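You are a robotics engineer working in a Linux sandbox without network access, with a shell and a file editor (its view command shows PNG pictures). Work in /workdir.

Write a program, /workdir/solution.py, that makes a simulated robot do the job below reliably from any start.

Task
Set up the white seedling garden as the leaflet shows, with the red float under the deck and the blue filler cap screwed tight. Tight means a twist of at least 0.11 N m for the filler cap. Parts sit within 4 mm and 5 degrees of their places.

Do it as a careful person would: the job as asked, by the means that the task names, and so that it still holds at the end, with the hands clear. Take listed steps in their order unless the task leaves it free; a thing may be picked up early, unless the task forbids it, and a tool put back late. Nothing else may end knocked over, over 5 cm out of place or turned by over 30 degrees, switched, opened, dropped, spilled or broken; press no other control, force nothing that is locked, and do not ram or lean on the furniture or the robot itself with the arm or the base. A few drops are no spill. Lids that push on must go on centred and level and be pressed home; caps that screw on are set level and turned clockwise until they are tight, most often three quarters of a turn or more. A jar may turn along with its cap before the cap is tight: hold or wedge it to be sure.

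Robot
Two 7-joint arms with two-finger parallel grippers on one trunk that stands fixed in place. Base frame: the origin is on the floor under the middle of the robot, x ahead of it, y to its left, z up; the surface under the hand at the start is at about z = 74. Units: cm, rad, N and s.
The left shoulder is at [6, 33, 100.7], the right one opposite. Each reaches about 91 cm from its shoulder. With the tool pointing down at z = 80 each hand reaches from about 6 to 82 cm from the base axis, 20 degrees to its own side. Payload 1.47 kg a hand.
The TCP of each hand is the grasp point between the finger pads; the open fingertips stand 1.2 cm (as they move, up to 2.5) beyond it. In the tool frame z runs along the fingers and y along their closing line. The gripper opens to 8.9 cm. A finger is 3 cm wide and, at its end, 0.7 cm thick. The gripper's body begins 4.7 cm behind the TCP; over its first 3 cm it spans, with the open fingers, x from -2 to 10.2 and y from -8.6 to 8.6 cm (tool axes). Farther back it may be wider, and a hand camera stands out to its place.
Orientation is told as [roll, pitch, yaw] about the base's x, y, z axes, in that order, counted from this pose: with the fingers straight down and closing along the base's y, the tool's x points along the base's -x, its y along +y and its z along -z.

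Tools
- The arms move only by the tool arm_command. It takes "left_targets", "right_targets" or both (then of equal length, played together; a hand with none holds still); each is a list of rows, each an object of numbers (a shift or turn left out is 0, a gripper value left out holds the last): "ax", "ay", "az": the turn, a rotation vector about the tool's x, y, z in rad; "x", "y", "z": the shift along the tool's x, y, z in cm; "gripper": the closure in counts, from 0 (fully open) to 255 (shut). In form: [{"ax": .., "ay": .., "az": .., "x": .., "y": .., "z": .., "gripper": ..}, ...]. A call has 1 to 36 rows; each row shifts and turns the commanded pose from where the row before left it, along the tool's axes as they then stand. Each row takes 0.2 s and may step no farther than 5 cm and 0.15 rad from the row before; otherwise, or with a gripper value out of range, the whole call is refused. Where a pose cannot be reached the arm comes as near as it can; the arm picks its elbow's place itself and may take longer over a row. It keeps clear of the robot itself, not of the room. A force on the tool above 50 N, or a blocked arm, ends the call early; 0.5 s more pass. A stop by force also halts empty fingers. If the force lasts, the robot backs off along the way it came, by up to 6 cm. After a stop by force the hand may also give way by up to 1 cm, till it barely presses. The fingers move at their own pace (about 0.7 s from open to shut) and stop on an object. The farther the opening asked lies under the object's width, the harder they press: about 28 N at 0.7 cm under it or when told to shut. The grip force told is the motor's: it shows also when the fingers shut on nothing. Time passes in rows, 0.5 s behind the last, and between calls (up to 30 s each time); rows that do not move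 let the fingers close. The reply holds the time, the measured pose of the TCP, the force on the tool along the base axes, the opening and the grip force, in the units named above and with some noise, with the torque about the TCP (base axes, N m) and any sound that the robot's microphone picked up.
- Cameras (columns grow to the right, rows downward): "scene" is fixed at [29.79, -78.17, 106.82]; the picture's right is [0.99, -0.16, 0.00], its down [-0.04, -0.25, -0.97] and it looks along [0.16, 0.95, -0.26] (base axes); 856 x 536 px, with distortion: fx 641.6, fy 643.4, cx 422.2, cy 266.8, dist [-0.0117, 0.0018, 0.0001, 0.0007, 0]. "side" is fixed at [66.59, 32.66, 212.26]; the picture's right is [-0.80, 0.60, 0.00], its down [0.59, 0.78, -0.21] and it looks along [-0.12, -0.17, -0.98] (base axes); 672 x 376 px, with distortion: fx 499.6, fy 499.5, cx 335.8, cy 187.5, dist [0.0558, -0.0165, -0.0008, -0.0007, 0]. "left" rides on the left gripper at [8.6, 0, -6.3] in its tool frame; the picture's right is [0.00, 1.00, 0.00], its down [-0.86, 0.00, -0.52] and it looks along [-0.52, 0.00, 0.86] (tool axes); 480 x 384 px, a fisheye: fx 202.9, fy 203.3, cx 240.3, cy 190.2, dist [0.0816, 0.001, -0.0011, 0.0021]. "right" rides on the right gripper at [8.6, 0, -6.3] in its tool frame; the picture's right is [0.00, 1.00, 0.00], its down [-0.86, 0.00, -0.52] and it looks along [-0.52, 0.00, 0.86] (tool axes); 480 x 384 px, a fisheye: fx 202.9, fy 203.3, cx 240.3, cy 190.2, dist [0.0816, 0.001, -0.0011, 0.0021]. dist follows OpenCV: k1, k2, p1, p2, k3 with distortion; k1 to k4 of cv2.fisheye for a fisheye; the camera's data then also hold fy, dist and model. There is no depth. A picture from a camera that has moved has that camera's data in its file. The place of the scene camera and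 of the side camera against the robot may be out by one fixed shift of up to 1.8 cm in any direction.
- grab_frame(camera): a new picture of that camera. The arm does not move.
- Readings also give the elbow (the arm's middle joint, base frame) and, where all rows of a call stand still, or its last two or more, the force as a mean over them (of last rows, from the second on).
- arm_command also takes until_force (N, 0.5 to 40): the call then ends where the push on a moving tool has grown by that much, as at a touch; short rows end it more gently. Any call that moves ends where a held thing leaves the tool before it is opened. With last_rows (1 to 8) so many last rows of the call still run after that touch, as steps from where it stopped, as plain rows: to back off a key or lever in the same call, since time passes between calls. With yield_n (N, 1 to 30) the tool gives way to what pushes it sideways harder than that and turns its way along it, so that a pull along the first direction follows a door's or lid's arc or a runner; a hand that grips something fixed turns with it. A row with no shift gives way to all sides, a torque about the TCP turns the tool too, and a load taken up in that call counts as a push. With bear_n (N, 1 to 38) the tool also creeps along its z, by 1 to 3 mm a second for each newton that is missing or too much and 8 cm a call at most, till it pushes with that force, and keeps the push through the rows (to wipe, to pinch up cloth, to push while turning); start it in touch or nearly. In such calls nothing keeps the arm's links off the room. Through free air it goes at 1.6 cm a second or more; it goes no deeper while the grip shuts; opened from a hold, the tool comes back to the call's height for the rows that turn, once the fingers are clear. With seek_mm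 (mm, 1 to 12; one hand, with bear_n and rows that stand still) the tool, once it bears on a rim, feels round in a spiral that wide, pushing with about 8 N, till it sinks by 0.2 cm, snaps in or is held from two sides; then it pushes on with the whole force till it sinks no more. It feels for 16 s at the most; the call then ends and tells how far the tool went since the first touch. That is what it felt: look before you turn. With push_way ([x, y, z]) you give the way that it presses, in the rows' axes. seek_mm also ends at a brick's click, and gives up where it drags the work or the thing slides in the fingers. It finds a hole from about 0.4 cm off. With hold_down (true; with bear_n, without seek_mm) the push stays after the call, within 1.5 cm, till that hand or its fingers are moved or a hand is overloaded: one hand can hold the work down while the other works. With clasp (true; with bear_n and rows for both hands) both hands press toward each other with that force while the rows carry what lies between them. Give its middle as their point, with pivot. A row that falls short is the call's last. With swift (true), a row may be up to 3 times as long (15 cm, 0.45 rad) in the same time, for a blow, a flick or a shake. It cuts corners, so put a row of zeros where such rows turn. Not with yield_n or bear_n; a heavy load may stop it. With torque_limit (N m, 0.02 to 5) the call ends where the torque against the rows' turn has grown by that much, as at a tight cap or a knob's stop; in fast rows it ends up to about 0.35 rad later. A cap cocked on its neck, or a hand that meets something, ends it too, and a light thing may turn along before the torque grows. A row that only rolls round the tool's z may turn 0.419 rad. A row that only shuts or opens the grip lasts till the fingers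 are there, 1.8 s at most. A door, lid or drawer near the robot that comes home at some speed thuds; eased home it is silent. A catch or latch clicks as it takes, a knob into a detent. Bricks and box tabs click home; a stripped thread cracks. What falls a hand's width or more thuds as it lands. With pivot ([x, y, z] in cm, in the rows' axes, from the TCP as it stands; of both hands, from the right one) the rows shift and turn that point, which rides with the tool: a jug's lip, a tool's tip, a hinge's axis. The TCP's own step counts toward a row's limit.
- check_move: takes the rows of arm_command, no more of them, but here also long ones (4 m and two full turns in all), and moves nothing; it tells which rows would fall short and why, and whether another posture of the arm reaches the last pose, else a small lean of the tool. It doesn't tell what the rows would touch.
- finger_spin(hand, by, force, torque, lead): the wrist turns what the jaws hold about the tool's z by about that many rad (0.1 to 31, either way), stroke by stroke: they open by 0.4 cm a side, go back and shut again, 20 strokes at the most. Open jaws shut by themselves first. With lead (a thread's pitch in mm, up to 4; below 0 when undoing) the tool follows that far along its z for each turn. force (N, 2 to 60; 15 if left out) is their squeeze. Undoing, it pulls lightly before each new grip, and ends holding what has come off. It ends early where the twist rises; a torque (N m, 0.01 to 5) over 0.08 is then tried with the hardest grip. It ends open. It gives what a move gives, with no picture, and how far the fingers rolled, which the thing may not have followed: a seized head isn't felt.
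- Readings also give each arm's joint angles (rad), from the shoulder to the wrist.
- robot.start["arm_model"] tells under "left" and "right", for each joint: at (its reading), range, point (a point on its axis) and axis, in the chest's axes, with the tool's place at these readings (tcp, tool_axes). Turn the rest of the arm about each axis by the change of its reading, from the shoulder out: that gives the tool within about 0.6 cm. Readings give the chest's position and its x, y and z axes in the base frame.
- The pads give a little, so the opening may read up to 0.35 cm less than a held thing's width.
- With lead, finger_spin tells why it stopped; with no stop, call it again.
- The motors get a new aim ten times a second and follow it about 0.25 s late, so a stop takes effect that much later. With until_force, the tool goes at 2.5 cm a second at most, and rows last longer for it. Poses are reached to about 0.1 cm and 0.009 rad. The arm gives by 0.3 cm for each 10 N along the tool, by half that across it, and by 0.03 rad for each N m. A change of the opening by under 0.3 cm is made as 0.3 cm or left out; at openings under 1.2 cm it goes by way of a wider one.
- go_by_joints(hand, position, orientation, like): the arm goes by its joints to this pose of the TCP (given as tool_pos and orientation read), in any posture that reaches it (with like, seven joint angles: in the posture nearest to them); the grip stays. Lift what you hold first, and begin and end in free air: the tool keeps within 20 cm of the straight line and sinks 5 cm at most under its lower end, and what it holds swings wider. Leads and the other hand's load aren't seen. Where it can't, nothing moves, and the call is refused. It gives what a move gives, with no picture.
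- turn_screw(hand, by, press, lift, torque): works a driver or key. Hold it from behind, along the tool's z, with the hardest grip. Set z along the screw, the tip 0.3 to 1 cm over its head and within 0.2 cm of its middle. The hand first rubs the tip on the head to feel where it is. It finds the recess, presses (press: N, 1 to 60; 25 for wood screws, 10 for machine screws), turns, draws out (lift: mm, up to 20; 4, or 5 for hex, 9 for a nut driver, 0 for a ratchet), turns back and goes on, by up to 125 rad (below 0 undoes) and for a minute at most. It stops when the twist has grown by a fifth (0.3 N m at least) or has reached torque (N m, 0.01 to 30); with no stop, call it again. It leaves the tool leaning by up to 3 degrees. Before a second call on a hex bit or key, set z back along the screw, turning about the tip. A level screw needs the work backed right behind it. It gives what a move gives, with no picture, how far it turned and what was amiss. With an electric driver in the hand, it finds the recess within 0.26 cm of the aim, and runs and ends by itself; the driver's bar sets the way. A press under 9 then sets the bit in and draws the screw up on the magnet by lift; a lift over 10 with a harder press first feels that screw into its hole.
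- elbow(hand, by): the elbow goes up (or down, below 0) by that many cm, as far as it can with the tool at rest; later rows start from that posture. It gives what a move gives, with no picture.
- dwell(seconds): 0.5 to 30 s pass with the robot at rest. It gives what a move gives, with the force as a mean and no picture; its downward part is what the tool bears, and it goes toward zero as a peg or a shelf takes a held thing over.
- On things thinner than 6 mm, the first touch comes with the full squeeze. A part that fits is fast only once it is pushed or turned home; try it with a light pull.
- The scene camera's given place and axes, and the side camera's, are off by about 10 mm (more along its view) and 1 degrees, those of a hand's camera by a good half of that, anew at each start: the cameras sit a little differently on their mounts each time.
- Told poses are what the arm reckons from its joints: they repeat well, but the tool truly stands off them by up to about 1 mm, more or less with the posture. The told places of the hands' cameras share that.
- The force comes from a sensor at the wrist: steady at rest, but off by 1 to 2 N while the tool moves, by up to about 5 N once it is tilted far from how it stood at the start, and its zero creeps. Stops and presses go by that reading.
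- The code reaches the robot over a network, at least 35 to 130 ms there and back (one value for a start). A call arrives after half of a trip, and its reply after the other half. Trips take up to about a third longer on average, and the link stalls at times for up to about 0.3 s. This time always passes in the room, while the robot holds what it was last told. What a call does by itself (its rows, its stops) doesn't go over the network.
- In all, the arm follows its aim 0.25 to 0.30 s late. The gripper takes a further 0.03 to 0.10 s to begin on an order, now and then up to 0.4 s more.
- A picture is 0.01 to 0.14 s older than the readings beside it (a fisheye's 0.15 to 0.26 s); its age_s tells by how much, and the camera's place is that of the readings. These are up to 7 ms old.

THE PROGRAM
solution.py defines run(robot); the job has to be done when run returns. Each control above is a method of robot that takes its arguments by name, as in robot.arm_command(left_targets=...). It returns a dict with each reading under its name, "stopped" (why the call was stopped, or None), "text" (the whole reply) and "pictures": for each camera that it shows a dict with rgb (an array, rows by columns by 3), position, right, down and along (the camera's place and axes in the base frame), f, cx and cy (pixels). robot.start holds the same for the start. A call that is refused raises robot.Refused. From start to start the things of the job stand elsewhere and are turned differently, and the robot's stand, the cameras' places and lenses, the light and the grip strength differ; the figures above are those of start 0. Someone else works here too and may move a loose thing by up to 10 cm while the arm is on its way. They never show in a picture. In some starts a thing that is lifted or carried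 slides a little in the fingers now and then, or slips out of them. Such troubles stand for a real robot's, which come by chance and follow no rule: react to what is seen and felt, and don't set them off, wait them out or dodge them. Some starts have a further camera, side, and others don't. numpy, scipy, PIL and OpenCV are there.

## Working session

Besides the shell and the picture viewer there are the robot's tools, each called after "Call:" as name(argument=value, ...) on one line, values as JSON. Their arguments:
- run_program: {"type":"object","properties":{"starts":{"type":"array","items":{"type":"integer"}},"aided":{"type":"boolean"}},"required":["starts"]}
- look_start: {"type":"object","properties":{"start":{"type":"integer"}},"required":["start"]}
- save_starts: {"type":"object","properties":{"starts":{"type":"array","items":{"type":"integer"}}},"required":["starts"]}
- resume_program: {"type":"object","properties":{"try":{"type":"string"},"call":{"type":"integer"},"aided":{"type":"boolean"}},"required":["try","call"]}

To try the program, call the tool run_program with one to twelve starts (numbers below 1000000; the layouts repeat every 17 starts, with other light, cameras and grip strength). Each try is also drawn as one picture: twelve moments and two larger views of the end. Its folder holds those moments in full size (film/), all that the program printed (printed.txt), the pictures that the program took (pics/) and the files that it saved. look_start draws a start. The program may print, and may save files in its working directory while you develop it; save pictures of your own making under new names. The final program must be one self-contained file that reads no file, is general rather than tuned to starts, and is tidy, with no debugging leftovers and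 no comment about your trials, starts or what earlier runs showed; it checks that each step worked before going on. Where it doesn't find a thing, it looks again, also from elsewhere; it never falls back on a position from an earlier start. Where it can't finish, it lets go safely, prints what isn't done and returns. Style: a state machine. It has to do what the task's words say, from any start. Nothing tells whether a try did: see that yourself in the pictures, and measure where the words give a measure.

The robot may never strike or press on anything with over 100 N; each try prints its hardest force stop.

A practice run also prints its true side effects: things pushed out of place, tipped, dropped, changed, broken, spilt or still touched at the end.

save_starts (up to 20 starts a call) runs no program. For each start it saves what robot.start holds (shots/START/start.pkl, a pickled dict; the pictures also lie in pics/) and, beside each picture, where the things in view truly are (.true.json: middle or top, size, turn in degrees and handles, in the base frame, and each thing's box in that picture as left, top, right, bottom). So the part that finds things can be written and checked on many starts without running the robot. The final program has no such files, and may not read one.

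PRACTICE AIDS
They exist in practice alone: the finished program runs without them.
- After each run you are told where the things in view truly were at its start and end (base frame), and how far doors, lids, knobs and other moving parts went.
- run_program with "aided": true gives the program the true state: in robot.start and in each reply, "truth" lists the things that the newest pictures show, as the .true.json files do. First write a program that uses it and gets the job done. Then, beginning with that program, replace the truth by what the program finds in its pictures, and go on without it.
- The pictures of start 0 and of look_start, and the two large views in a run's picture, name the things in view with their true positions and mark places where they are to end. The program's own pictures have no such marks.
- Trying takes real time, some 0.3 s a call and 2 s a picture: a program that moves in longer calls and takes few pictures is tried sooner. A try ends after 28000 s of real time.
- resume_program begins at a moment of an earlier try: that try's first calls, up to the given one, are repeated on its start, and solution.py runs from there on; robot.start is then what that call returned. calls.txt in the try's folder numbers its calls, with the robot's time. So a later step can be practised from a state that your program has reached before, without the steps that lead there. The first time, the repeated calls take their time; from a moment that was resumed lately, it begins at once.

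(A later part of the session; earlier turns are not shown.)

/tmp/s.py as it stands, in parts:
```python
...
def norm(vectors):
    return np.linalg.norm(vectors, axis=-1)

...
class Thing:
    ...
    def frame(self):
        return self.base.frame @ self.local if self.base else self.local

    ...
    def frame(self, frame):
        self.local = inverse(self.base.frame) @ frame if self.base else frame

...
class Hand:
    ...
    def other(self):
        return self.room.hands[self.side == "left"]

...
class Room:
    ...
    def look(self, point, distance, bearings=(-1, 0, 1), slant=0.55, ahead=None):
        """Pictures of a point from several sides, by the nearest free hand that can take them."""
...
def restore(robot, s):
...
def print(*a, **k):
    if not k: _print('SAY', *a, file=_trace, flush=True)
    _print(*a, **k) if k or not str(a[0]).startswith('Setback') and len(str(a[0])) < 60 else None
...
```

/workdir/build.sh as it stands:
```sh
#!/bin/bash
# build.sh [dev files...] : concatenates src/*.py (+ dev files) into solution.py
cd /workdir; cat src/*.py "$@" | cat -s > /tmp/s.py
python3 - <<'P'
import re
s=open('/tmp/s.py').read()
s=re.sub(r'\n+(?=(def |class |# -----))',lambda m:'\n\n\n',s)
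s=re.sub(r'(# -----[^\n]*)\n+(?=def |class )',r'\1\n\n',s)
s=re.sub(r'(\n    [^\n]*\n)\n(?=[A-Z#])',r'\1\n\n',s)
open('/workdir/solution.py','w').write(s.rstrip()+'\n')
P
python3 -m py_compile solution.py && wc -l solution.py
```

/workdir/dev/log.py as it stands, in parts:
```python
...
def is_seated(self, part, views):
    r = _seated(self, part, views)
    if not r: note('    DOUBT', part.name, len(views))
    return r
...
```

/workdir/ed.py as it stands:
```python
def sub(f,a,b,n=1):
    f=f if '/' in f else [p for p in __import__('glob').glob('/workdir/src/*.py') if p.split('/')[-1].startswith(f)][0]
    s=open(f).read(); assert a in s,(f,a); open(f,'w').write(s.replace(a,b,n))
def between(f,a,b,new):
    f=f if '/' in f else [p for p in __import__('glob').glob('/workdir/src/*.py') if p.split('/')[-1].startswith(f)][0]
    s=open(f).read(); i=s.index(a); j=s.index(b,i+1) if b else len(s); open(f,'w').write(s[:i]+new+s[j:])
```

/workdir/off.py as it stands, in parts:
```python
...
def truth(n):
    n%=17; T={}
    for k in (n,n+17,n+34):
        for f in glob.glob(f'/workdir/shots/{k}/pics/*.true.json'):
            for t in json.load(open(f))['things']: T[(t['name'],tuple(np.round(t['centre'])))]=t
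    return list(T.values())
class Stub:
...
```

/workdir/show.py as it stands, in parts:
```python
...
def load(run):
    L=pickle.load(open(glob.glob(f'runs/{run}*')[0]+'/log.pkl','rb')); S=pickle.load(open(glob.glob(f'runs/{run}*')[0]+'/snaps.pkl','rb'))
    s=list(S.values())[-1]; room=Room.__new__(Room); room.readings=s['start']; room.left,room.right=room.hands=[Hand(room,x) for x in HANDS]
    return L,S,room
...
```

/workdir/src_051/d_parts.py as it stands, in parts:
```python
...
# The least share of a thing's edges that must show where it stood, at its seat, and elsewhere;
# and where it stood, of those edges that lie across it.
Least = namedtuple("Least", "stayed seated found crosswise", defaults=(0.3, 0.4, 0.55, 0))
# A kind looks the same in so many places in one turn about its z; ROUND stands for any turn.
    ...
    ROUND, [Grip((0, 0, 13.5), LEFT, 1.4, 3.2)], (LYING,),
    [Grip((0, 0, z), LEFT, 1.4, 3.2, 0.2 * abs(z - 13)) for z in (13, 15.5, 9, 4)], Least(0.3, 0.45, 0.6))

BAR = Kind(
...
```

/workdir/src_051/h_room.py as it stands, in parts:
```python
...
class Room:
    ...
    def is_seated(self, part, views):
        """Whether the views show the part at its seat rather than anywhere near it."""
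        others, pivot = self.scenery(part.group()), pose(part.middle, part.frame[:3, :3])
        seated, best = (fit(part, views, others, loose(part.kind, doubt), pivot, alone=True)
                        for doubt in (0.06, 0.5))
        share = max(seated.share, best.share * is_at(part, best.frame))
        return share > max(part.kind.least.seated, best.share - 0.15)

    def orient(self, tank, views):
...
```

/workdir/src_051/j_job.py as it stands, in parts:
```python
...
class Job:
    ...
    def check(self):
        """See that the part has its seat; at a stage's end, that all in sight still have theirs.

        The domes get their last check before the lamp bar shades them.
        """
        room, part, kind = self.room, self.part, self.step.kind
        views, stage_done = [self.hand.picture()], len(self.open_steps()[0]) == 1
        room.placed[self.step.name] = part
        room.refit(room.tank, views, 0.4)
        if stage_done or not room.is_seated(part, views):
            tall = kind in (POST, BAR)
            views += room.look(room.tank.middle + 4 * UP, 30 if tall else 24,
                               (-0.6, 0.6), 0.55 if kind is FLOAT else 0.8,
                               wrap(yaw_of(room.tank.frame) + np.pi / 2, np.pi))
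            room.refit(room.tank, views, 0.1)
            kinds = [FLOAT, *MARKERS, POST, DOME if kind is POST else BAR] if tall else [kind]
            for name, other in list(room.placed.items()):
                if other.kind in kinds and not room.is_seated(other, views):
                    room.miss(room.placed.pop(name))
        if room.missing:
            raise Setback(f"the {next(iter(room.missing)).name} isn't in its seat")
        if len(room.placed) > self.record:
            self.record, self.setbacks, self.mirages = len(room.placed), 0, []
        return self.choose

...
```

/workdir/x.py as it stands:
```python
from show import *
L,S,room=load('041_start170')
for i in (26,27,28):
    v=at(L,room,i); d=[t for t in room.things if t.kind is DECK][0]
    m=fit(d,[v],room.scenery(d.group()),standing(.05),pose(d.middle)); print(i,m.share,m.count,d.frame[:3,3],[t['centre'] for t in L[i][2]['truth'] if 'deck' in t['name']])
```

```bash
cd /workdir && python3 - <<'E'
from ed import *
sub('h','''        return share > max(part.kind.least.seated, best.share - 0.15)
''','''        return share > max(part.kind.least.seated, best.share - part.kind.least.lag)

    def confirm(self, part, views):
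        """Whether the part has its seat; one that is in doubt gets a closer look from all round."""
        return self.is_seated(part, views) or self.is_seated(part, views + self.look(part.middle, 26))
''')
sub('d','''# and where it stood, of those edges that lie across it.
Least = namedtuple("Least", "stayed seated found crosswise", defaults=(0.3, 0.4, 0.55, 0))''',
'''# and where it stood, of those edges that lie across it. At its seat, the share may lag so far
# behind the best one near by.
Least = namedtuple("Least", "stayed seated found crosswise lag", defaults=(0.3, 0.4, 0.55, 0, 0.15))''')
sub('j','''if other.kind in kinds and not room.is_seated(other, views):''','''if other.kind in kinds and not room.confirm(other, views):''')
E
cat resume.py; cat dev/x.py; python3 resume.py 051_start266 709 check; echo > dev/x.py; ./build.sh dev/log.py dev/resume.py dev/x.py; grep -h "fit lamp bar" runs/04[69]*/trace.txt runs/051*/trace.txt | awk '$5>150{print $4}' | sort | head -5 | xargs
```

```text
"""resume.py RUN CALL [STATE] -> dev/resume.py holding that snapshot"""
import sys,pickle,zlib,base64,glob
S=pickle.load(open(glob.glob(f'runs/{sys.argv[1]}*')[0]+'/snaps.pkl','rb'))
k=[k for k in S if k[0]==int(sys.argv[2]) and (len(sys.argv)<4 or k[1]==sys.argv[3])][0]
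open('dev/resume.py','w').write(f"RESUME = {base64.b64encode(zlib.compress(pickle.dumps((k,S[k]))))!r}\n"); print(k)
Thing.false_alarms = 0; Job.patience = 0
(709, 'check')
2351 solution.py
0.66 0.66 0.66 0.67 0.67
```

Call:
resume_program(try="051_start266", call=709)

```text
start 266: the program ran to its end; ended at 1137 s after 64 calls; force stops 0; side effects: none; picture: runs/052_start266/film.png
truly, at the start (base frame, cm): garden tank middle [68.5, 5.6, 77.5], turned -85.0 degrees; level float middle [47.8, -23.5, 78.1], turned -86.0 degrees; garden deck middle [44.0, 0.1, 75.1], turned 88.0 degrees; net cup middle [70.9, 29.7, 76.5], turned -70.0 degrees; seedling plug middle [65.7, 44.9, 76.6], turned 165.0 degrees; clear dome middle [51.2, 44.1, 76.3], turned 73.0 degrees; kale marker middle [58.6, -22.1, 77.5], turned -85.0 degrees; net cup middle [42.6, 28.0, 76.5], turned -80.0 degrees; seedling plug middle [44.4, 20.9, 76.6], turned -165.0 degrees; clear dome middle [41.3, 40.3, 76.3], turned 61.0 degrees; basil marker middle [63.6, -21.7, 77.5], turned -85.0 degrees; net cup middle [72.4, 52.9, 76.5], turned 92.0 degrees; seedling plug middle [52.6, 32.2, 76.6], turned 17.0 degrees; clear dome middle [57.6, 52.4, 76.3], turned 107.0 degrees; chard marker middle [53.6, -22.6, 77.5], turned -85.0 degrees; lamp post middle [69.9, -18.5, 83.5], turned -85.0 degrees
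truly, at the end (base frame, cm): garden tank middle [68.3, 5.7, 77.5], turned -86.0 degrees; level float middle [68.6, 17.9, 78.7], turned -66.0 degrees; garden deck middle [68.4, 5.7, 81.1], turned -86.0 degrees; net cup middle [69.1, 12.5, 79.2], turned -85.0 degrees; seedling plug middle [70.2, -1.0, 79.7], turned -115.0 degrees; clear dome middle [69.0, 12.6, 83.1], turned 33.0 degrees; kale marker middle [64.0, 12.2, 83.0], turned -85.0 degrees; net cup middle [69.6, 5.9, 79.2], turned -86.0 degrees; seedling plug middle [69.2, 12.4, 79.7], turned -162.0 degrees; clear dome middle [69.6, 5.9, 83.1], turned 4.0 degrees; basil marker middle [64.6, 5.4, 83.0], turned 94.0 degrees; net cup middle [70.1, -1.0, 79.2], turned 38.0 degrees; seedling plug middle [69.6, 5.8, 79.7], turned 17.0 degrees; clear dome middle [70.2, -0.9, 83.1], turned 97.0 degrees; chard marker middle [65.1, -1.4, 83.0], turned -86.0 degrees; lamp post middle [69.6, -10.6, 85.5], turned -70.0 degrees
The garden is set up.
```

```bash
cd /workdir; grep "post\|DOUBT\|pic\|^\[" runs/052_start266/trace.txt | cut -c1-110 | head -40; python3 resume.py 051_start265 736 check; ./build.sh dev/log.py dev/resume.py dev/x.py
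```

```text
[709] CHECK t=1038
  pic 0
  pic 1
  pic 2
    fit post 0.66 112 d [ 0.01 -0.05 -0.01  0.06  0.15  0.  ]
    fit post 0.81 134 d [ 0.09 -0.24 -0.22  4.05  2.11 -0.  ]
    DOUBT post 3
  pic 3
  pic 4
  pic 5
    fit post 0.75 324 d [-0.   -0.03 -0.09 -0.3   0.15  0.  ]
    fit post 0.75 326 d [-0.01 -0.03 -0.18 -0.48  0.11  0.  ]
    fit post 0.72 152 d [-0.01 -0.06 -0.1  -0.23 -0.17 -0.  ]
    fit post 0.72 153 d [-0.05 -0.15 -0.12 -1.02  0.23 -0.  ]
[728] CHOOSE t=1072
[728] APPROACH t=1072 lamp bar [55.74  8.97] left tilt 0.15
  pic 6
  pic 7
  pic 8
[738] GRASP t=1088
  pic 9
  pic 10
[748] CARRY t=1100
[752] AIM t=1104
  pic 11
  pic 12
[758] SEAT t=1110
[761] RELEASE t=1116 off [  0.05   0.01  -0.02  -0.04   0.08 179.91]
[763] CHECK t=1119
  pic 13
  pic 14
  pic 15
    fit post 0.87 50 d [-0.02 -0.   -0.    0.01  0.    0.  ]
    fit post 0.87 50 d [-0.04  0.04  0.   -0.    0.05 -0.  ]
    fit post 0.85 88 d [-0.1  -0.05  0.    0.03  0.07  0.  ]
    fit post 0.85 88 d [-0.12 -0.09  0.    0.15  0.21 -0.  ]
[772] CHOOSE t=1134
[772] FINISH t=1134
(736, 'check')
2351 solution.py
```

Call:
resume_program(try="051_start265", call=736)

```text
start 265: the program ran to its end; ended at 1100 s after 19 calls; force stops 0; side effects: none; picture: runs/053_start265/film.png
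truly, at the start (base frame, cm): garden tank middle [63.3, -11.2, 77.5], turned -84.0 degrees; level float middle [39.1, -40.2, 78.1], turned 135.0 degrees; garden deck middle [38.7, -7.1, 75.1], turned -89.0 degrees; net cup middle [35.3, 16.5, 76.5], turned 53.0 degrees; seedling plug middle [44.0, 14.4, 76.6], turned -88.0 degrees; clear dome middle [39.0, 36.0, 76.3], turned 127.0 degrees; kale marker middle [52.9, -38.5, 77.5], turned -80.0 degrees; net cup middle [49.1, 26.0, 76.5], turned -172.0 degrees; seedling plug middle [50.0, 33.7, 76.6], turned -68.0 degrees; clear dome middle [75.5, 34.4, 76.3], turned -46.0 degrees; basil marker middle [57.8, -37.6, 77.5], turned -80.0 degrees; net cup middle [58.0, 16.6, 76.5], turned 5.0 degrees; seedling plug middle [67.5, 21.0, 76.6], turned -15.0 degrees; clear dome middle [62.5, 28.3, 76.3], turned 39.0 degrees; chard marker middle [47.9, -39.4, 77.5], turned -80.0 degrees; lamp post middle [63.8, -33.8, 83.5], turned -80.0 degrees
truly, at the end (base frame, cm): garden tank middle [63.2, -11.2, 77.5], turned -84.0 degrees; level float middle [63.2, 1.1, 78.7], turned 125.0 degrees; garden deck middle [63.2, -11.2, 81.1], turned -84.0 degrees; net cup middle [64.5, -11.0, 79.2], turned -68.0 degrees; seedling plug middle [64.5, -10.9, 79.7], turned 4.0 degrees; clear dome middle [65.1, -17.9, 83.1], turned -2.0 degrees; kale marker middle [58.8, -4.8, 83.0], turned -85.0 degrees; net cup middle [65.1, -17.9, 79.2], turned 43.0 degrees; seedling plug middle [65.1, -17.9, 79.7], turned 152.0 degrees; clear dome middle [64.6, -11.1, 83.1], turned -98.0 degrees; basil marker middle [59.4, -11.6, 83.0], turned -84.0 degrees; net cup middle [63.8, -4.2, 79.2], turned -1.0 degrees; seedling plug middle [63.7, -4.2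, 79.7], turned -37.0 degrees; clear dome middle [63.7, -4.1, 83.1], turned 0.0 degrees; chard marker middle [60.1, -18.3, 83.0], turned -84.0 degrees; lamp post middle [64.8, -27.4, 85.5], turned -69.0 degrees
The garden is set up.
```

```bash
cd /workdir && grep "post\|DOUBT" runs/053_start265/trace.txt | cut -c1-100; python3 - <<'E'
from ed import *
sub('d','''for z in (13, 15.5, 9, 4)], Least(0.3, 0.45, 0.6))''','''for z in (13, 15.5, 9, 4)],
    Least(0.3, 0.45, 0.6, lag=0.25))''')
E
grep "find dome" runs/051_start260/trace.txt | cut -c1-150 | head -4; cat > b4.py <<'E'
from show import *
import glob,re
for d in sorted(glob.glob('runs/051_start*'))+sorted(glob.glob('runs/046_start*')):
    S=pickle.load(open(d+'/snaps.pkl','rb'))
    k=[k for k in S if k[1]=='choose'][0]
    job=restore(Stub(),S[k]); n=int(d.split('start')[1]); T=truth(n)
    out=[]
    for t in job.room.things:
        key={'dome':'dome','net cup':'cup','plug':'plug','float':'float'}.get(t.name)
        if key:
            e=min(norm(np.array(x['centre'][:2])-t.frame[:2,3]) for x in T if key in x['name'])
            if e>0.6: out.append((t.name,t.frame[:2,3].round(1),round(e,1)))
    print(n,n%17,out,[t.name for t in job.room.missing])
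E
python3 b4.py 2>&1 | grep -v "\[\] \[\]"
```

```text
    fit post 0.68 39 d [-0.04  0.   -0.    0.02 -0.1  -0.  ]
    fit post 0.86 46 d [-0.27  0.91 -0.   -0.15 -0.48 -0.  ]
    DOUBT post 3
    fit post 0.83 150 d [ 0.03 -0.1  -0.    0.04 -0.02  0.  ]
    fit post 0.83 151 d [ 0.04 -0.14 -0.    0.44 -0.15 -0.  ]
    fit post 0.86 56 d [-0.08  0.01  0.    0.01  0.1   0.  ]
    fit post 0.89 59 d [-0.19 -0.39  0.01 -1.95  0.88 -0.  ]
    find dome lean 0.0 z 74 345[55.8 31. ] 267[66.2 38.7] 39[80.5 18.1]
    find dome lean 0.0 z 74 71[84.4 36.1] 36[87.  39.2] 27[61.5  8.3]
    find dome lean 1.6 z 77 45[81.3 16.1] 37[79.5 -1.4] 33[79.8 -6. ]
    find dome lean 3.1 z 79 48[83.6 35.1] 26[ 79.3 -73.1] 20[86.4 38.5]
260 5 [('dome', array([101.4, -47.6]), np.float64(85.4))] []
```

```bash
cd /workdir && ./build.sh dev/log.py
```

```text
2351 solution.py
```

Call:
run_program(starts=[268,269,270,271,272,273,274,275,276,277,278,279])

```text
start 268: the program ran to its end; ended at 1123 s after 751 calls; force stops 0; side effects: none; picture: runs/054_start268/film.png
truly, at the start (base frame, cm): garden tank middle [72.6, 2.5, 77.5], turned -85.0 degrees; level float middle [53.5, -24.4, 78.1], turned -87.0 degrees; garden deck middle [48.3, 3.7, 75.1], turned -88.0 degrees; net cup middle [47.2, 26.6, 76.5], turned -141.0 degrees; seedling plug middle [66.0, 41.0, 76.6], turned 90.0 degrees; clear dome middle [73.6, 41.1, 76.3], turned 150.0 degrees; kale marker middle [63.7, -23.1, 77.5], turned -93.0 degrees; net cup middle [46.6, 40.2, 76.5], turned 103.0 degrees; seedling plug middle [72.4, 33.2, 76.6], turned 74.0 degrees; clear dome middle [61.9, 32.3, 76.3], turned 98.0 degrees; basil marker middle [68.7, -23.4, 77.5], turned -93.0 degrees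; net cup middle [71.1, 55.3, 76.5], turned 172.0 degrees; seedling plug middle [44.4, 49.4, 76.6], turned -149.0 degrees; clear dome middle [81.6, 42.7, 76.3], turned 95.0 degrees; chard marker middle [58.7, -22.8, 77.5], turned -93.0 degrees; lamp post middle [75.4, -21.1, 83.5], turned -93.0 degrees
truly, at the end (base frame, cm): garden tank middle [72.2, 2.8, 77.5], turned -85.0 degrees; level float middle [72.5, 15.1, 78.7], turned -141.0 degrees; garden deck middle [72.2, 2.8, 81.1], turned -85.0 degrees; net cup middle [72.8, 9.7, 79.2], turned -108.0 degrees; seedling plug middle [73.4, 3.0, 79.7], turned 67.0 degrees; clear dome middle [73.5, 3.0, 83.1], turned 95.0 degrees; kale marker middle [67.9, 9.2, 83.0], turned -86.0 degrees; net cup middle [73.5, 3.0, 79.2], turned 95.0 degrees; seedling plug middle [72.8, 9.7, 79.7], turned 64.0 degrees; clear dome middle [72.7, 9.9, 83.1], turned 72.0 degrees; basil marker middle [68.5, 2.5, 83.0], turned 95.0 degrees; net cup middle [74.1, -3.9, 79.2], turned 113.0 degrees; seedling plug middle [74.1, -3.9, 79.7], turned -131.0 degrees; clear dome middle [74.1, -3.9, 83.1], turned 83.0 degrees; chard marker middle [69.0, -4.3, 83.0], turned -85.0 degrees; lamp post middle [73.6, -13.5, 85.5], turned -85.0 degrees
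The garden is set up.

start 269: the program ran to its end; ended at 1080 s after 755 calls; force stops 0; side effects: none; picture: runs/054_start269/film.png
truly, at the start (base frame, cm): garden tank middle [67.0, -8.3, 77.5], turned -96.0 degrees; level float middle [49.6, -39.1, 78.1], turned -54.0 degrees; garden deck middle [43.4, -3.2, 75.1], turned -87.0 degrees; net cup middle [42.4, 19.5, 76.5], turned 170.0 degrees; seedling plug middle [88.9, 15.9, 76.6], turned -39.0 degrees; clear dome middle [50.6, 37.8, 76.3], turned -143.0 degrees; kale marker middle [59.8, -36.3, 77.5], turned -95.0 degrees; net cup middle [55.6, 27.1, 76.5], turned 86.0 degrees; seedling plug middle [47.0, 28.2, 76.6], turned 122.0 degrees; clear dome middle [60.5, 37.7, 76.3], turned 93.0 degrees; basil marker middle [64.7, -36.7, 77.5], turned -95.0 degrees; net cup middle [76.1, 15.9, 76.5], turned -85.0 degrees; seedling plug middle [55.4, 17.2, 76.6], turned -25.0 degrees; clear dome middle [79.9, 29.5, 76.3], turned 152.0 degrees; chard marker middle [54.8, -35.9, 77.5], turned -95.0 degrees; lamp post middle [71.5, -34.5, 83.5], turned -95.0 degrees
truly, at the end (base frame, cm): garden tank middle [66.9, -8.2, 77.5], turned -96.0 degrees; level float middle [69.3, 3.8, 78.7], turned -90.0 degrees; garden deck middle [66.9, -8.2, 81.1], turned -96.0 degrees; net cup middle [68.0, -8.2, 79.2], turned 56.0 degrees; seedling plug middle [68.1, -8.2, 79.7], turned -69.0 degrees; clear dome middle [67.3, -15.0, 83.1], turned 42.0 degrees; kale marker middle [63.8, -1.0, 83.0], turned -96.0 degrees; net cup middle [67.3, -15.0, 79.2], turned -30.0 degrees; seedling plug middle [67.4, -15.1, 79.7], turned -27.0 degrees; clear dome middle [67.9, -8.2, 83.1], turned -35.0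 degrees; basil marker middle [63.1, -7.8, 83.0], turned -97.0 degrees; net cup middle [68.9, -1.5, 79.2], turned -96.0 degrees; seedling plug middle [68.8, -1.7, 79.7], turned 7.0 degrees; clear dome middle [68.8, -1.5, 83.1], turned 86.0 degrees; chard marker middle [62.4, -14.6, 83.0], turned -96.0 degrees; lamp post middle [65.2, -24.5, 85.5], turned -81.0 degrees
The garden is set up.

start 270: the program ran to its end; ended at 1083 s after 743 calls; force stops 0; side effects: none; picture: runs/054_start270/film.png
truly, at the start (base frame, cm): garden tank middle [68.0, -7.9, 77.5], turned -87.0 degrees; level float middle [81.9, -31.0, 78.1], turned 82.0 degrees; garden deck middle [43.3, -13.3, 75.1], turned -90.0 degrees; net cup middle [69.3, 16.5, 76.5], turned 159.0 degrees; seedling plug middle [62.7, 34.3, 76.6], turned 91.0 degrees; clear dome middle [47.7, 23.5, 76.3], turned -73.0 degrees; kale marker middle [57.2, -32.5, 77.5], turned -90.0 degrees; net cup middle [57.6, 22.9, 76.5], turned -21.0 degrees; seedling plug middle [45.5, 35.1, 76.6], turned 1.0 degrees; clear dome middle [69.1, 27.4, 76.3], turned -146.0 degrees; basil marker middle [62.2, -32.4, 77.5], turned -90.0 degrees; net cup middle [39.8, 26.1, 76.5], turned 99.0 degrees; seedling plug middle [82.6, 36.1, 76.6], turned 90.0 degrees; clear dome middle [43.3, 44.5, 76.3], turned -72.0 degrees; chard marker middle [52.2, -32.5, 77.5], turned -90.0 degrees; lamp post middle [68.8, -29.7, 83.5], turned -90.0 degrees
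truly, at the end (base frame, cm): garden tank middle [67.8, -7.9, 77.5], turned -88.0 degrees; level float middle [68.5, 4.3, 78.7], turned 83.0 degrees; garden deck middle [67.9, -8.0, 81.1], turned -88.0 degrees; net cup middle [68.8, -1.2, 79.2], turned 163.0 degrees; seedling plug middle [68.8, -1.2, 79.7], turned 61.0 degrees; clear dome middle [69.0, -7.7, 83.1], turned 21.0 degrees; kale marker middle [63.9, -1.3, 83.0], turned -88.0 degrees; net cup middle [69.1, -7.8, 79.2], turned 15.0 degrees; seedling plug middle [69.3, -14.7, 79.7], turned 3.0 degrees; clear dome middle [68.8, -1.2, 83.1], turned -175.0 degrees; basil marker middle [64.1, -8.1, 83.0], turned -88.0 degrees; net cup middle [69.4, -14.7, 79.2], turned -49.0 degrees; seedling plug middle [69.1, -7.9, 79.7], turned 61.0 degrees; clear dome middle [69.3, -14.7, 83.1], turned 140.0 degrees; chard marker middle [64.2, -15.0, 83.0], turned -88.0 degrees; lamp post middle [68.3, -24.2, 85.5], turned -88.0 degrees
The garden is set up.

start 271: the program ran to its end; ended at 1147 s after 773 calls; force stops 0; side effects: none; picture: runs/054_start271/film.png
truly, at the start (base frame, cm): garden tank middle [62.6, -12.4, 77.5], turned -96.0 degrees; level float middle [43.3, -28.2, 78.1], turned 149.0 degrees; garden deck middle [38.5, -8.7, 75.1], turned -88.0 degrees; net cup middle [40.7, 17.4, 76.5], turned -168.0 degrees; seedling plug middle [34.2, 29.5, 76.6], turned 6.0 degrees; clear dome middle [42.0, 28.7, 76.3], turned 117.0 degrees; kale marker middle [53.4, -37.8, 77.5], turned -97.0 degrees; net cup middle [42.8, 37.6, 76.5], turned -105.0 degrees; seedling plug middle [73.3, 35.2, 76.6], turned 114.0 degrees; clear dome middle [68.6, 23.5, 76.3], turned 68.0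 degrees; basil marker middle [58.4, -38.4, 77.5], turned -97.0 degrees; net cup middle [57.8, 26.1, 76.5], turned -43.0 degrees; seedling plug middle [60.7, 17.0, 76.6], turned -172.0 degrees; clear dome middle [53.1, 12.6, 76.3], turned -7.0 degrees; chard marker middle [48.5, -37.2, 77.5], turned -97.0 degrees; lamp post middle [65.3, -36.6, 83.5], turned -97.0 degrees
truly, at the end (base frame, cm): garden tank middle [62.5, -12.3, 77.5], turned -97.0 degrees; level float middle [65.1, -0.5, 78.7], turned -157.0 degrees; garden deck middle [62.5, -12.3, 81.1], turned -97.0 degrees; net cup middle [64.5, -5.6, 79.2], turned 56.0 degrees; seedling plug middle [62.9, -19.2, 79.7], turned 91.0 degrees; clear dome middle [62.9, -19.1, 83.1], turned -22.0 degrees; kale marker middle [59.6, -5.1, 83.0], turned -97.0 degrees; net cup middle [62.9, -19.1, 79.2], turned 158.0 degrees; seedling plug middle [63.8, -12.5, 79.7], turned 76.0 degrees; clear dome middle [63.8, -12.4, 83.1], turned 17.0 degrees; basil marker middle [58.8, -11.9, 83.0], turned -96.0 degrees; net cup middle [63.8, -12.4, 79.2], turned -111.0 degrees; seedling plug middle [64.5, -5.5, 79.7], turned 165.0 degrees; clear dome middle [64.5, -5.5, 83.1], turned -27.0 degrees; chard marker middle [58.0, -18.7, 83.0], turned -97.0 degrees; lamp post middle [60.6, -28.5, 85.5], turned -96.0 degrees
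The garden is set up.

start 272: the program ran to its end; ended at 1045 s after 751 calls; force stops 0; side effects: none; picture: runs/054_start272/film.png
truly, at the start (base frame, cm): garden tank middle [57.1, -2.5, 77.5], turned 82.0 degrees; level float middle [35.6, -22.7, 78.1], turned -84.0 degrees; garden deck middle [33.3, -1.2, 75.1], turned -85.0 degrees; net cup middle [55.5, 36.4, 76.5], turned -81.0 degrees; seedling plug middle [31.8, 20.7, 76.6], turned -78.0 degrees; clear dome middle [39.5, 22.6, 76.3], turned 67.0 degrees; kale marker middle [47.9, -28.1, 77.5], turned -93.0 degrees; net cup middle [49.4, 26.0, 76.5], turned 179.0 degrees; seedling plug middle [61.9, 40.8, 76.6], turned 84.0 degrees; clear dome middle [62.8, 34.4, 76.3], turned 96.0 degrees; basil marker middle [52.9, -28.3, 77.5], turned -93.0 degrees; net cup middle [57.2, 26.1, 76.5], turned -52.0 degrees; seedling plug middle [71.7, 27.9, 76.6], turned 22.0 degrees; clear dome middle [59.0, 48.4, 76.3], turned 87.0 degrees; chard marker middle [42.9, -27.9, 77.5], turned -93.0 degrees; lamp post middle [59.6, -26.0, 83.5], turned -93.0 degrees
truly, at the end (base frame, cm): garden tank middle [57.1, -2.4, 77.5], turned 82.0 degrees; level float middle [54.1, -14.3, 78.7], turned -138.0 degrees; garden deck middle [57.1, -2.4, 81.1], turned 82.0 degrees; net cup middle [54.9, -8.9, 79.2], turned -112.0 degrees; seedling plug middle [56.8, 4.4, 79.7], turned -69.0 degrees; clear dome middle [56.8, 4.4, 83.1], turned 67.0 degrees; kale marker middle [59.9, -9.7, 83.0], turned -98.0 degrees; net cup middle [55.8, -2.3, 79.2], turned 138.0 degrees; seedling plug middle [54.9, -8.9, 79.7], turned 41.0 degrees; clear dome middle [55.8, -2.3, 83.1], turned 73.0 degrees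; basil marker middle [60.8, -2.9, 83.0], turned -98.0 degrees; net cup middle [56.7, 4.5, 79.2], turned -51.0 degrees; seedling plug middle [55.8, -2.4, 79.7], turned 8.0 degrees; clear dome middle [55.0, -8.8, 83.1], turned 18.0 degrees; chard marker middle [61.7, 3.7, 83.0], turned -98.0 degrees; lamp post middle [54.8, -18.5, 85.5], turned -83.0 degrees
The garden is set up.

start 273: the program ran to its end; ended at 1179 s after 807 calls; force stops 0; side effects: none; picture: runs/054_start273/film.png
truly, at the start (base frame, cm): garden tank middle [63.3, -11.5, 77.5], turned -89.0 degrees; level float middle [38.7, -28.8, 78.1], turned 73.0 degrees; garden deck middle [39.5, -10.0, 75.1], turned -90.0 degrees; net cup middle [37.3, 21.5, 76.5], turned -102.0 degrees; seedling plug middle [38.4, 12.4, 76.6], turned 114.0 degrees; clear dome middle [38.7, 37.7, 76.3], turned -8.0 degrees; kale marker middle [52.6, -38.5, 77.5], turned -86.0 degrees; net cup middle [57.5, 26.4, 76.5], turned -126.0 degrees; seedling plug middle [32.2, 9.4, 76.6], turned -176.0 degrees; clear dome middle [45.9, 27.5, 76.3], turned 3.0 degrees; basil marker middle [57.6, -38.2, 77.5], turned -86.0 degrees; net cup middle [60.2, 13.4, 76.5], turned -74.0 degrees; seedling plug middle [68.3, 40.6, 76.6], turned 67.0 degrees; clear dome middle [51.6, 15.1, 76.3], turned 12.0 degrees; chard marker middle [47.7, -38.8, 77.5], turned -86.0 degrees; lamp post middle [64.1, -35.1, 83.5], turned -86.0 degrees
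truly, at the end (base frame, cm): garden tank middle [63.2, -11.5, 77.5], turned -89.0 degrees; level float middle [64.2, 0.7, 78.7], turned 44.0 degrees; garden deck middle [63.2, -11.5, 81.1], turned -89.0 degrees; net cup middle [64.6, -18.3, 79.2], turned 127.0 degrees; seedling plug middle [64.4, -4.8, 79.7], turned -113.0 degrees; clear dome middle [64.6, -18.3, 83.1], turned -143.0 degrees; kale marker middle [59.3, -4.8, 83.0], turned -90.0 degrees; net cup middle [64.4, -11.5, 79.2], turned 141.0 degrees; seedling plug middle [64.5, -11.5, 79.7], turned 149.0 degrees; clear dome middle [64.4, -11.5, 83.1], turned 150.0 degrees; basil marker middle [59.4, -11.6, 83.0], turned -89.0 degrees; net cup middle [64.4, -4.8, 79.2], turned -91.0 degrees; seedling plug middle [64.7, -18.3, 79.7], turned -48.0 degrees; clear dome middle [64.4, -4.8, 83.1], turned -2.0 degrees; chard marker middle [59.5, -18.4, 83.0], turned -89.0 degrees; lamp post middle [63.5, -27.8, 85.5], turned -74.0 degrees
The garden is set up.

start 274: the program ran to its end; ended at 1310 s after 972 calls; force stops 0; side effects: none; picture: runs/054_start274/film.png
truly, at the start (base frame, cm): garden tank middle [68.7, -10.6, 77.5], turned -93.0 degrees; level float middle [50.0, -27.3, 78.1], turned 56.0 degrees; garden deck middle [45.8, -7.7, 75.1], turned -89.0 degrees; net cup middle [78.5, 36.0, 76.5], turned 84.0 degrees; seedling plug middle [44.4, 29.1, 76.6], turned -170.0 degrees; clear dome middle [63.4, 19.8, 76.3], turned 75.0 degrees; kale marker middle [52.6, -35.9, 77.5], turned -91.0 degrees; net cup middle [41.3, 37.8, 76.5], turned 55.0 degrees; seedling plug middle [70.3, 16.9, 76.6], turned 82.0 degrees; clear dome middle [80.4, 13.5, 76.3], turned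 56.0 degrees; basil marker middle [57.6, -35.9, 77.5], turned -91.0 degrees; net cup middle [49.1, 15.6, 76.5], turned -176.0 degrees; seedling plug middle [56.1, 26.5, 76.6], turned 116.0 degrees; clear dome middle [55.3, 38.6, 76.3], turned 85.0 degrees; chard marker middle [47.6, -35.8, 77.5], turned -91.0 degrees; lamp post middle [64.2, -33.3, 83.5], turned -91.0 degrees
truly, at the end (base frame, cm): garden tank middle [68.7, -10.5, 77.5], turned -93.0 degrees; level float middle [70.5, 1.5, 78.7], turned 8.0 degrees; garden deck middle [68.7, -10.5, 81.1], turned -93.0 degrees; net cup middle [69.9, -10.4, 79.2], turned 21.0 degrees; seedling plug middle [69.6, -17.3, 79.7], turned 40.0 degrees; clear dome middle [69.9, -10.4, 83.1], turned 28.0 degrees; kale marker middle [65.3, -3.5, 83.0], turned -93.0 degrees; net cup middle [69.7, -17.3, 79.2], turned -65.0 degrees; seedling plug middle [70.3, -3.8, 79.7], turned 6.0 degrees; clear dome middle [70.3, -3.7, 83.1], turned 24.0 degrees; basil marker middle [65.0, -10.3, 83.0], turned -93.0 degrees; net cup middle [70.3, -3.7, 79.2], turned 144.0 degrees; seedling plug middle [69.9, -10.5, 79.7], turned -106.0 degrees; clear dome middle [69.6, -17.3, 83.1], turned -42.0 degrees; chard marker middle [64.6, -17.1, 83.0], turned -93.0 degrees; lamp post middle [67.9, -26.8, 85.5], turned -78.0 degrees
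The garden is set up.

start 275: the program ran to its end; ended at 616 s after 303 calls; force stops 0; side effects: none; picture: runs/054_start275/film.png
truly, at the start (base frame, cm): garden tank middle [67.4, -6.4, 77.5], turned -98.0 degrees; level float middle [43.9, -24.7, 78.1], turned 142.0 degrees; garden deck middle [42.6, -2.8, 75.1], turned -91.0 degrees; net cup middle [46.6, 18.3, 76.5], turned -80.0 degrees; seedling plug middle [47.7, 30.0, 76.6], turned -159.0 degrees; clear dome middle [44.0, 41.7, 76.3], turned 122.0 degrees; kale marker middle [56.0, -34.5, 77.5], turned -92.0 degrees; net cup middle [40.0, 29.0, 76.5], turned 166.0 degrees; seedling plug middle [62.2, 30.2, 76.6], turned -37.0 degrees; clear dome middle [55.5, 45.7, 76.3], turned -114.0 degrees; basil marker middle [61.0, -34.6, 77.5], turned -92.0 degrees; net cup middle [64.7, 20.0, 76.5], turned -91.0 degrees; seedling plug middle [75.8, 25.6, 76.6], turned 69.0 degrees; clear dome middle [82.6, 34.4, 76.3], turned 125.0 degrees; chard marker middle [51.0, -34.4, 77.5], turned -92.0 degrees; lamp post middle [67.6, -32.1, 83.5], turned -92.0 degrees
truly, at the end (base frame, cm): garden tank middle [67.4, -6.4, 77.5], turned -98.0 degrees; level float middle [70.2, 5.5, 78.7], turned 89.0 degrees; garden deck middle [67.3, -6.4, 81.1], turned -98.0 degrees; net cup middle [46.6, 18.3, 76.5], turned -80.0 degrees; seedling plug middle [47.7, 30.0, 76.6], turned -159.0 degrees; clear dome middle [44.0, 41.7, 76.3], turned 122.0 degrees; kale marker middle [56.0, -34.5, 77.5], turned -92.0 degrees; net cup middle [40.0, 29.0, 76.5], turned 166.0 degrees; seedling plug middle [62.2, 30.2, 76.6], turned -37.0 degrees; clear dome middle [55.5, 45.7, 76.3], turned -114.0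 degrees; basil marker middle [61.0, -34.6, 77.5], turned -92.0 degrees; net cup middle [64.7, 20.0, 76.5], turned -91.0 degrees; seedling plug middle [75.8, 25.6, 76.6], turned 69.0 degrees; clear dome middle [82.6, 34.4, 76.3], turned 125.0 degrees; chard marker middle [51.0, -34.4, 77.5], turned -92.0 degrees; lamp post middle [67.6, -32.1, 83.5], turned -92.0 degrees
The cap is nowhere to be seen.

start 276: the program ran to its end; ended at 1046 s after 722 calls; force stops 0; side effects: none; picture: runs/054_start276/film.png
truly, at the start (base frame, cm): garden tank middle [62.9, 3.6, 77.5], turned -84.0 degrees; level float middle [34.9, -14.3, 78.1], turned 172.0 degrees; garden deck middle [38.8, 7.3, 75.1], turned -91.0 degrees; net cup middle [43.2, 28.5, 76.5], turned -95.0 degrees; seedling plug middle [48.7, 37.7, 76.6], turned 138.0 degrees; clear dome middle [34.6, 33.6, 76.3], turned 69.0 degrees; kale marker middle [52.9, -21.5, 77.5], turned -94.0 degrees; net cup middle [57.5, 31.0, 76.5], turned -62.0 degrees; seedling plug middle [70.3, 31.3, 76.6], turned -143.0 degrees; clear dome middle [76.3, 42.7, 76.3], turned 78.0 degrees; basil marker middle [57.9, -21.8, 77.5], turned -94.0 degrees; net cup middle [49.9, 48.8, 76.5], turned -36.0 degrees; seedling plug middle [61.9, 39.8, 76.6], turned 109.0 degrees; clear dome middle [36.4, 53.1, 76.3], turned -147.0 degrees; chard marker middle [47.9, -21.2, 77.5], turned -94.0 degrees; lamp post middle [64.7, -19.5, 83.5], turned -94.0 degrees
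truly, at the end (base frame, cm): garden tank middle [62.9, 3.4, 77.5], turned -85.0 degrees; level float middle [63.0, 15.6, 78.7], turned -138.0 degrees; garden deck middle [62.9, 3.4, 81.1], turned -85.0 degrees; net cup middle [64.2, 3.5, 79.2], turned -131.0 degrees; seedling plug middle [64.8, -3.3, 79.7], turned 118.0 degrees; clear dome middle [64.1, 3.5, 83.1], turned 45.0 degrees; kale marker middle [58.6, 9.8, 83.0], turned -84.0 degrees; net cup middle [63.6, 10.4, 79.2], turned -67.0 degrees; seedling plug middle [63.5, 10.4, 79.7], turned -152.0 degrees; clear dome middle [63.5, 10.4, 83.1], turned 52.0 degrees; basil marker middle [59.2, 3.0, 83.0], turned -84.0 degrees; net cup middle [64.9, -3.3, 79.2], turned -55.0 degrees; seedling plug middle [64.1, 3.5, 79.7], turned 63.0 degrees; clear dome middle [64.8, -3.4, 83.1], turned 157.0 degrees; chard marker middle [59.7, -3.7, 83.0], turned -85.0 degrees; lamp post middle [64.4, -12.8, 85.5], turned -84.0 degrees
The garden is set up.

start 277: the program ran to its end; ended at 1320 s after 860 calls; force stops 0; side effects: none; picture: runs/054_start277/film.png
truly, at the start (base frame, cm): garden tank middle [66.8, -1.6, 77.5], turned -86.0 degrees; level float middle [45.9, -18.6, 78.1], turned 153.0 degrees; garden deck middle [43.9, 0.1, 75.1], turned -89.0 degrees; net cup middle [42.3, 26.0, 76.5], turned -83.0 degrees; seedling plug middle [58.1, 44.4, 76.6], turned 26.0 degrees; clear dome middle [56.0, 31.0, 76.3], turned -2.0 degrees; kale marker middle [57.3, -28.2, 77.5], turned -82.0 degrees; net cup middle [52.2, 21.6, 76.5], turned -67.0 degrees; seedling plug middle [41.7, 37.8, 76.6], turned -113.0 degrees; clear dome middle [66.4, 38.7, 76.3], turned 50.0 degrees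; basil marker middle [62.3, -27.5, 77.5], turned -82.0 degrees; net cup middle [70.2, 22.8, 76.5], turned 50.0 degrees; seedling plug middle [44.3, 51.2, 76.6], turned 32.0 degrees; clear dome middle [84.5, 36.1, 76.3], turned -87.0 degrees; chard marker middle [52.4, -28.9, 77.5], turned -82.0 degrees; lamp post middle [68.4, -23.9, 83.5], turned -82.0 degrees
truly, at the end (base frame, cm): garden tank middle [66.4, -1.7, 77.5], turned -88.0 degrees; level float middle [67.1, 10.4, 78.7], turned -174.0 degrees; garden deck middle [66.4, -1.8, 81.1], turned -88.0 degrees; net cup middle [67.8, -8.5, 79.2], turned -8.0 degrees; seedling plug middle [67.4, 5.2, 79.7], turned -10.0 degrees; clear dome middle [67.4, 5.1, 83.1], turned -28.0 degrees; kale marker middle [62.3, 4.8, 83.0], turned -87.0 degrees; net cup middle [67.5, -1.7, 79.2], turned -44.0 degrees; seedling plug middle [67.5, -1.7, 79.7], turned -25.0 degrees; clear dome middle [67.5, -1.7, 83.1], turned 76.0 degrees; basil marker middle [62.6, -2.0, 83.0], turned -87.0 degrees; net cup middle [67.4, 5.1, 79.2], turned 32.0 degrees; seedling plug middle [67.9, -8.6, 79.7], turned -59.0 degrees; clear dome middle [67.8, -8.5, 83.1], turned -128.0 degrees; chard marker middle [62.8, -8.7, 83.0], turned -88.0 degrees; lamp post middle [67.1, -18.0, 85.5], turned -73.0 degrees
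The garden is set up.

start 278: the program ran to its end; ended at 1353 s after 856 calls; force stops 0; side effects: none; picture: runs/054_start278/film.png
truly, at the start (base frame, cm): garden tank middle [73.3, 4.7, 77.5], turned -90.0 degrees; level float middle [45.2, -14.5, 78.1], turned -16.0 degrees; garden deck middle [50.7, 5.1, 75.1], turned -83.0 degrees; net cup middle [49.5, 33.4, 76.5], turned -163.0 degrees; seedling plug middle [52.9, 56.2, 76.6], turned -163.0 degrees; clear dome middle [65.2, 38.3, 76.3], turned -80.0 degrees; kale marker middle [59.3, -20.4, 77.5], turned -92.0 degrees; net cup middle [84.1, 43.3, 76.5], turned -158.0 degrees; seedling plug middle [73.4, 36.9, 76.6], turned -158.0 degrees; clear dome middle [53.3, 24.9, 76.3], turned 7.0 degrees; basil marker middle [64.3, -20.5, 77.5], turned -92.0 degrees; net cup middle [74.3, 27.4, 76.5], turned 96.0 degrees; seedling plug middle [64.8, 31.2, 76.6], turned -88.0 degrees; clear dome middle [54.6, 46.1, 76.3], turned 119.0 degrees; chard marker middle [54.3, -20.2, 77.5], turned -92.0 degrees; lamp post middle [71.0, -18.0, 83.5], turned -92.0 degrees
truly, at the end (base frame, cm): garden tank middle [72.9, 4.9, 77.5], turned -89.0 degrees; level float middle [74.0, 17.1, 78.7], turned -61.0 degrees; garden deck middle [72.9, 5.0, 81.1], turned -89.0 degrees; net cup middle [74.1, 5.0, 79.2], turned 118.0 degrees; seedling plug middle [74.2, -1.9, 79.7], turned 109.0 degrees; clear dome middle [74.1, 5.0, 83.1], turned -152.0 degrees; kale marker middle [69.1, 11.8, 83.0], turned -89.0 degrees; net cup middle [74.3, -1.9, 79.2], turned 157.0 degrees; seedling plug middle [74.1, 4.9, 79.7], turned -113.0 degrees; clear dome middle [74.1, 11.9, 83.1], turned -6.0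 degrees; basil marker middle [69.1, 5.0, 83.0], turned -89.0 degrees; net cup middle [74.1, 11.9, 79.2], turned 84.0 degrees; seedling plug middle [74.1, 11.7, 79.7], turned 24.0 degrees; clear dome middle [74.3, -1.8, 83.1], turned -165.0 degrees; chard marker middle [69.3, -1.9, 83.0], turned -90.0 degrees; lamp post middle [73.2, -11.3, 85.5], turned -102.0 degrees
The garden is set up.

start 279: the program ran to its end; ended at 1102 s after 757 calls; force stops 0; side effects: none; picture: runs/054_start279/film.png
truly, at the start (base frame, cm): garden tank middle [51.8, -9.8, 77.5], turned -86.0 degrees; level float middle [32.2, -36.8, 78.1], turned -26.0 degrees; garden deck middle [28.8, -13.9, 75.1], turned -89.0 degrees; net cup middle [23.2, 21.9, 76.5], turned -30.0 degrees; seedling plug middle [24.2, 7.1, 76.6], turned 22.0 degrees; clear dome middle [32.6, 12.7, 76.3], turned 173.0 degrees; kale marker middle [44.6, -37.8, 77.5], turned -84.0 degrees; net cup middle [47.0, 16.5, 76.5], turned -113.0 degrees; seedling plug middle [76.5, 18.6, 76.6], turned 75.0 degrees; clear dome middle [36.1, 24.0, 76.3], turned 157.0 degrees; basil marker middle [49.6, -37.3, 77.5], turned -84.0 degrees; net cup middle [52.5, 27.4, 76.5], turned 123.0 degrees; seedling plug middle [67.9, 28.3, 76.6], turned 134.0 degrees; clear dome middle [57.6, 35.9, 76.3], turned 8.0 degrees; chard marker middle [39.7, -38.3, 77.5], turned -84.0 degrees; lamp post middle [55.9, -33.9, 83.5], turned -84.0 degrees
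truly, at the end (base frame, cm): garden tank middle [51.8, -9.7, 77.5], turned -87.0 degrees; level float middle [52.3, 2.6, 78.7], turned -38.0 degrees; garden deck middle [51.9, -9.7, 81.1], turned -87.0 degrees; net cup middle [53.5, -16.3, 79.2], turned 162.0 degrees; seedling plug middle [52.5, -2.7, 79.7], turned 28.0 degrees; clear dome middle [52.6, -2.8, 83.1], turned 160.0 degrees; kale marker middle [47.7, -3.1, 83.0], turned -87.0 degrees; net cup middle [52.6, -2.7, 79.2], turned -123.0 degrees; seedling plug middle [53.0, -9.7, 79.7], turned 48.0 degrees; clear dome middle [53.0, -9.7, 83.1], turned 116.0 degrees; basil marker middle [48.0, -9.9, 83.0], turned -87.0 degrees; net cup middle [53.0, -9.7, 79.2], turned 97.0 degrees; seedling plug middle [53.5, -16.3, 79.7], turned 86.0 degrees; clear dome middle [53.5, -16.2, 83.1], turned -49.0 degrees; chard marker middle [48.4, -16.7, 83.0], turned -87.0 degrees; lamp post middle [52.7, -26.0, 85.5], turned -59.0 degrees
The garden is set up.
```

```bash
cd /workdir; ./sum.py 054 2>&1 | grep -v "FINI.*set up\|DOUBT .* 1$" | cut -c1-130; grep -l "leant\|hardest" runs/054_*/trace.txt
```

```text
== 054_start268
  purple marker right tilt 0.15: 3 tries
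== 054_start269
  132 GRAS p35 filler cap right tilt 0.00: SAY Setback: the cap isn't where it was
  137 SEAR p41 filler cap right tilt 0.00: PIN cap True [40.9 -28.12 74.89] lean 0.00
== 054_start270
  132 GRAS p35 filler cap right tilt 0.00: SAY Setback: the cap isn't where it was
  137 SEAR p41 filler cap right tilt 0.00: PIN cap True [44.13 -24.55 74.89] lean 0.00
== 054_start271
  131 GRAS p35 filler cap right tilt 0.00: SAY Setback: the cap isn't where it was
  136 SEAR p41 filler cap right tilt 0.00: PIN cap True [43.44 -38.82 74.89] lean 0.00
  324 AIM p66 net cup float left tilt 0.15: SAY Setback: the net cup seems to have slid in the fingers
  330 EXAMINE net cup float left tilt 0.15
== 054_start272
  341 GRAS p69 plug middle left tilt 0.00: SAY Setback: the plug isn't where it was
  346 SEAR p75 plug middle left tilt 0.00: PIN plug True [63.46 25.88 77.77] lean 0.00
== 054_start273
  98 GRAS p28 deck right tilt 0.15: SAY Setback: the deck didn't come along
  110 SEAR p34 deck right tilt 0.15: PIN deck True [37.72 -10.14 74.75] lean 0.00
  green marker right tilt 0.00: 2 tries
  691 AIM p140 post float right tilt 0.15: SAY Setback: the post seems to have slid in the fingers
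  694 EXAMINE post float right tilt 0.15
== 054_start274
  147 AIM p37 filler cap right tilt 0.00: SAY Setback: the cap seems to have slid in the fingers
  150 EXAMINE filler cap right tilt 0.00
  504 GRAS p63 net cup float left tilt 0.30: SAY Setback: the net cup isn't where it was
  509 SEAR p69 net cup float left tilt 0.30: PIN net cup True [56.44 12.19 77.21] lean 0.00
== 054_start275
  131 DRAW cap right tilt 0.45 DRAW
  131 DRAW p34 cap right tilt 0.45 DRAW: SAY Setback: the fingers didn't come down on the cap
  135 SEAR p37 cap right tilt 0.45 DRAW: PIN cap True [94.74 -34.58 74.89] lean 0.00
  152 CHOO p37 cap right tilt 0.45 DRAW: SAY No hand has a way to take the cap from where it seems to be.
  152 SEAR p41 cap right tilt 0.45 DRAW: PIN cap False [83.22 31.27 75.76] lean 1.57
  152 SEAR p41 cap right tilt 0.45 DRAW: PIN cap False [93.87 -35. 75.76] lean 1.57
  152 SEAR p47 cap right tilt 0.45 DRAW: PIN cap False [54.05 52.74 75.76] lean 1.57
  152 SEAR p50 cap right tilt 0.45 DRAW: PIN cap False [56.28 47.26 75.76] lean 1.57
  152 SEAR p56 cap right tilt 0.45 DRAW: PIN cap False [62.61 -15. 74.89] lean 0.00
  152 SEAR p59 cap right tilt 0.45 DRAW: PIN cap False [62.51 -10.34 75.76] lean 1.57
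  152 SEAR p69 cap right tilt 0.45 DRAW: PIN cap False [64.05 -4.3 74.88] lean 3.14
  152 SEAR p72 cap right tilt 0.45 DRAW: PIN cap False [62.65 -8.32 75.76] lean 1.57
  152 SEAR p79 cap right tilt 0.45 DRAW: PIN cap False [64.67 -21.85 75.76] lean 1.57
  152 SEAR p82 cap right tilt 0.45 DRAW: SAY The cap is nowhere to be seen.
  302 FINI p82 cap right tilt 0.45 DRAW: SAY Not done: filler cap, net cup at the float's end, net cup in the middle, net cup at t
== 054_start276
== 054_start277
  363 GRAS p75 plug float left tilt 0.00: SAY Setback: the plug isn't where it was
  368 SEAR p81 plug float left tilt 0.00: PIN plug True [52.08 36.58 77.77] lean 0.00
  470 CARR p98 dome middle left tilt 0.15: ! [('heard', 'thud')]
  470 CARR p98 dome middle left tilt 0.15: SAY Setback: the left arm was stopped, or lost its load, on its way
  474 SEAR p104 dome middle left tilt 0.15: PIN dome True [77.53 12.04 76.53] lean 1.57
  512 PUT_DOWN dome left tilt 1.57 ASIDE
  517 SEAR p113 dome left tilt 1.57 ASIDE: PIN dome True [46.97 22.45 76.53] lean 1.57
  551 PUT_DOWN dome left tilt 0.97 ASIDE
  556 SEAR p122 dome left tilt 0.97 ASIDE: PIN dome True [47.02 23. 76.25] lean 0.00
== 054_start278
  323 GRAS p65 plug cap left tilt 0.38: SAY Setback: the plug isn't where it was
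  328 SEAR p71 plug cap left tilt 0.38: PIN plug True [46.56 51.98 77.77] lean 0.00
  369 AIM p75 plug cap left tilt 0.38: SAY Setback: the plug seems to have slid in the fingers
  372 EXAMINE plug cap left tilt 0.38
  744 DRAW lamp bar left tilt 0.00 DRAW
  758 GRAS p157 lamp bar left tilt 0.69: SAY Setback: the lamp bar didn't come along
  770 SEAR p163 lamp bar left tilt 0.69: PIN lamp bar True [58.54 9.13 75.8] lean 0.00
  820 EXAMINE lamp bar left tilt 0.69
  lamp bar left tilt 0.69: 2 tries
== 054_start279
  93 GRAS p27 deck right tilt 0.15: SAY Setback: the deck isn't where it was
  98 SEAR p33 deck right tilt 0.15: PIN deck True [26.28 -20.31 74.75] lean 0.00
```

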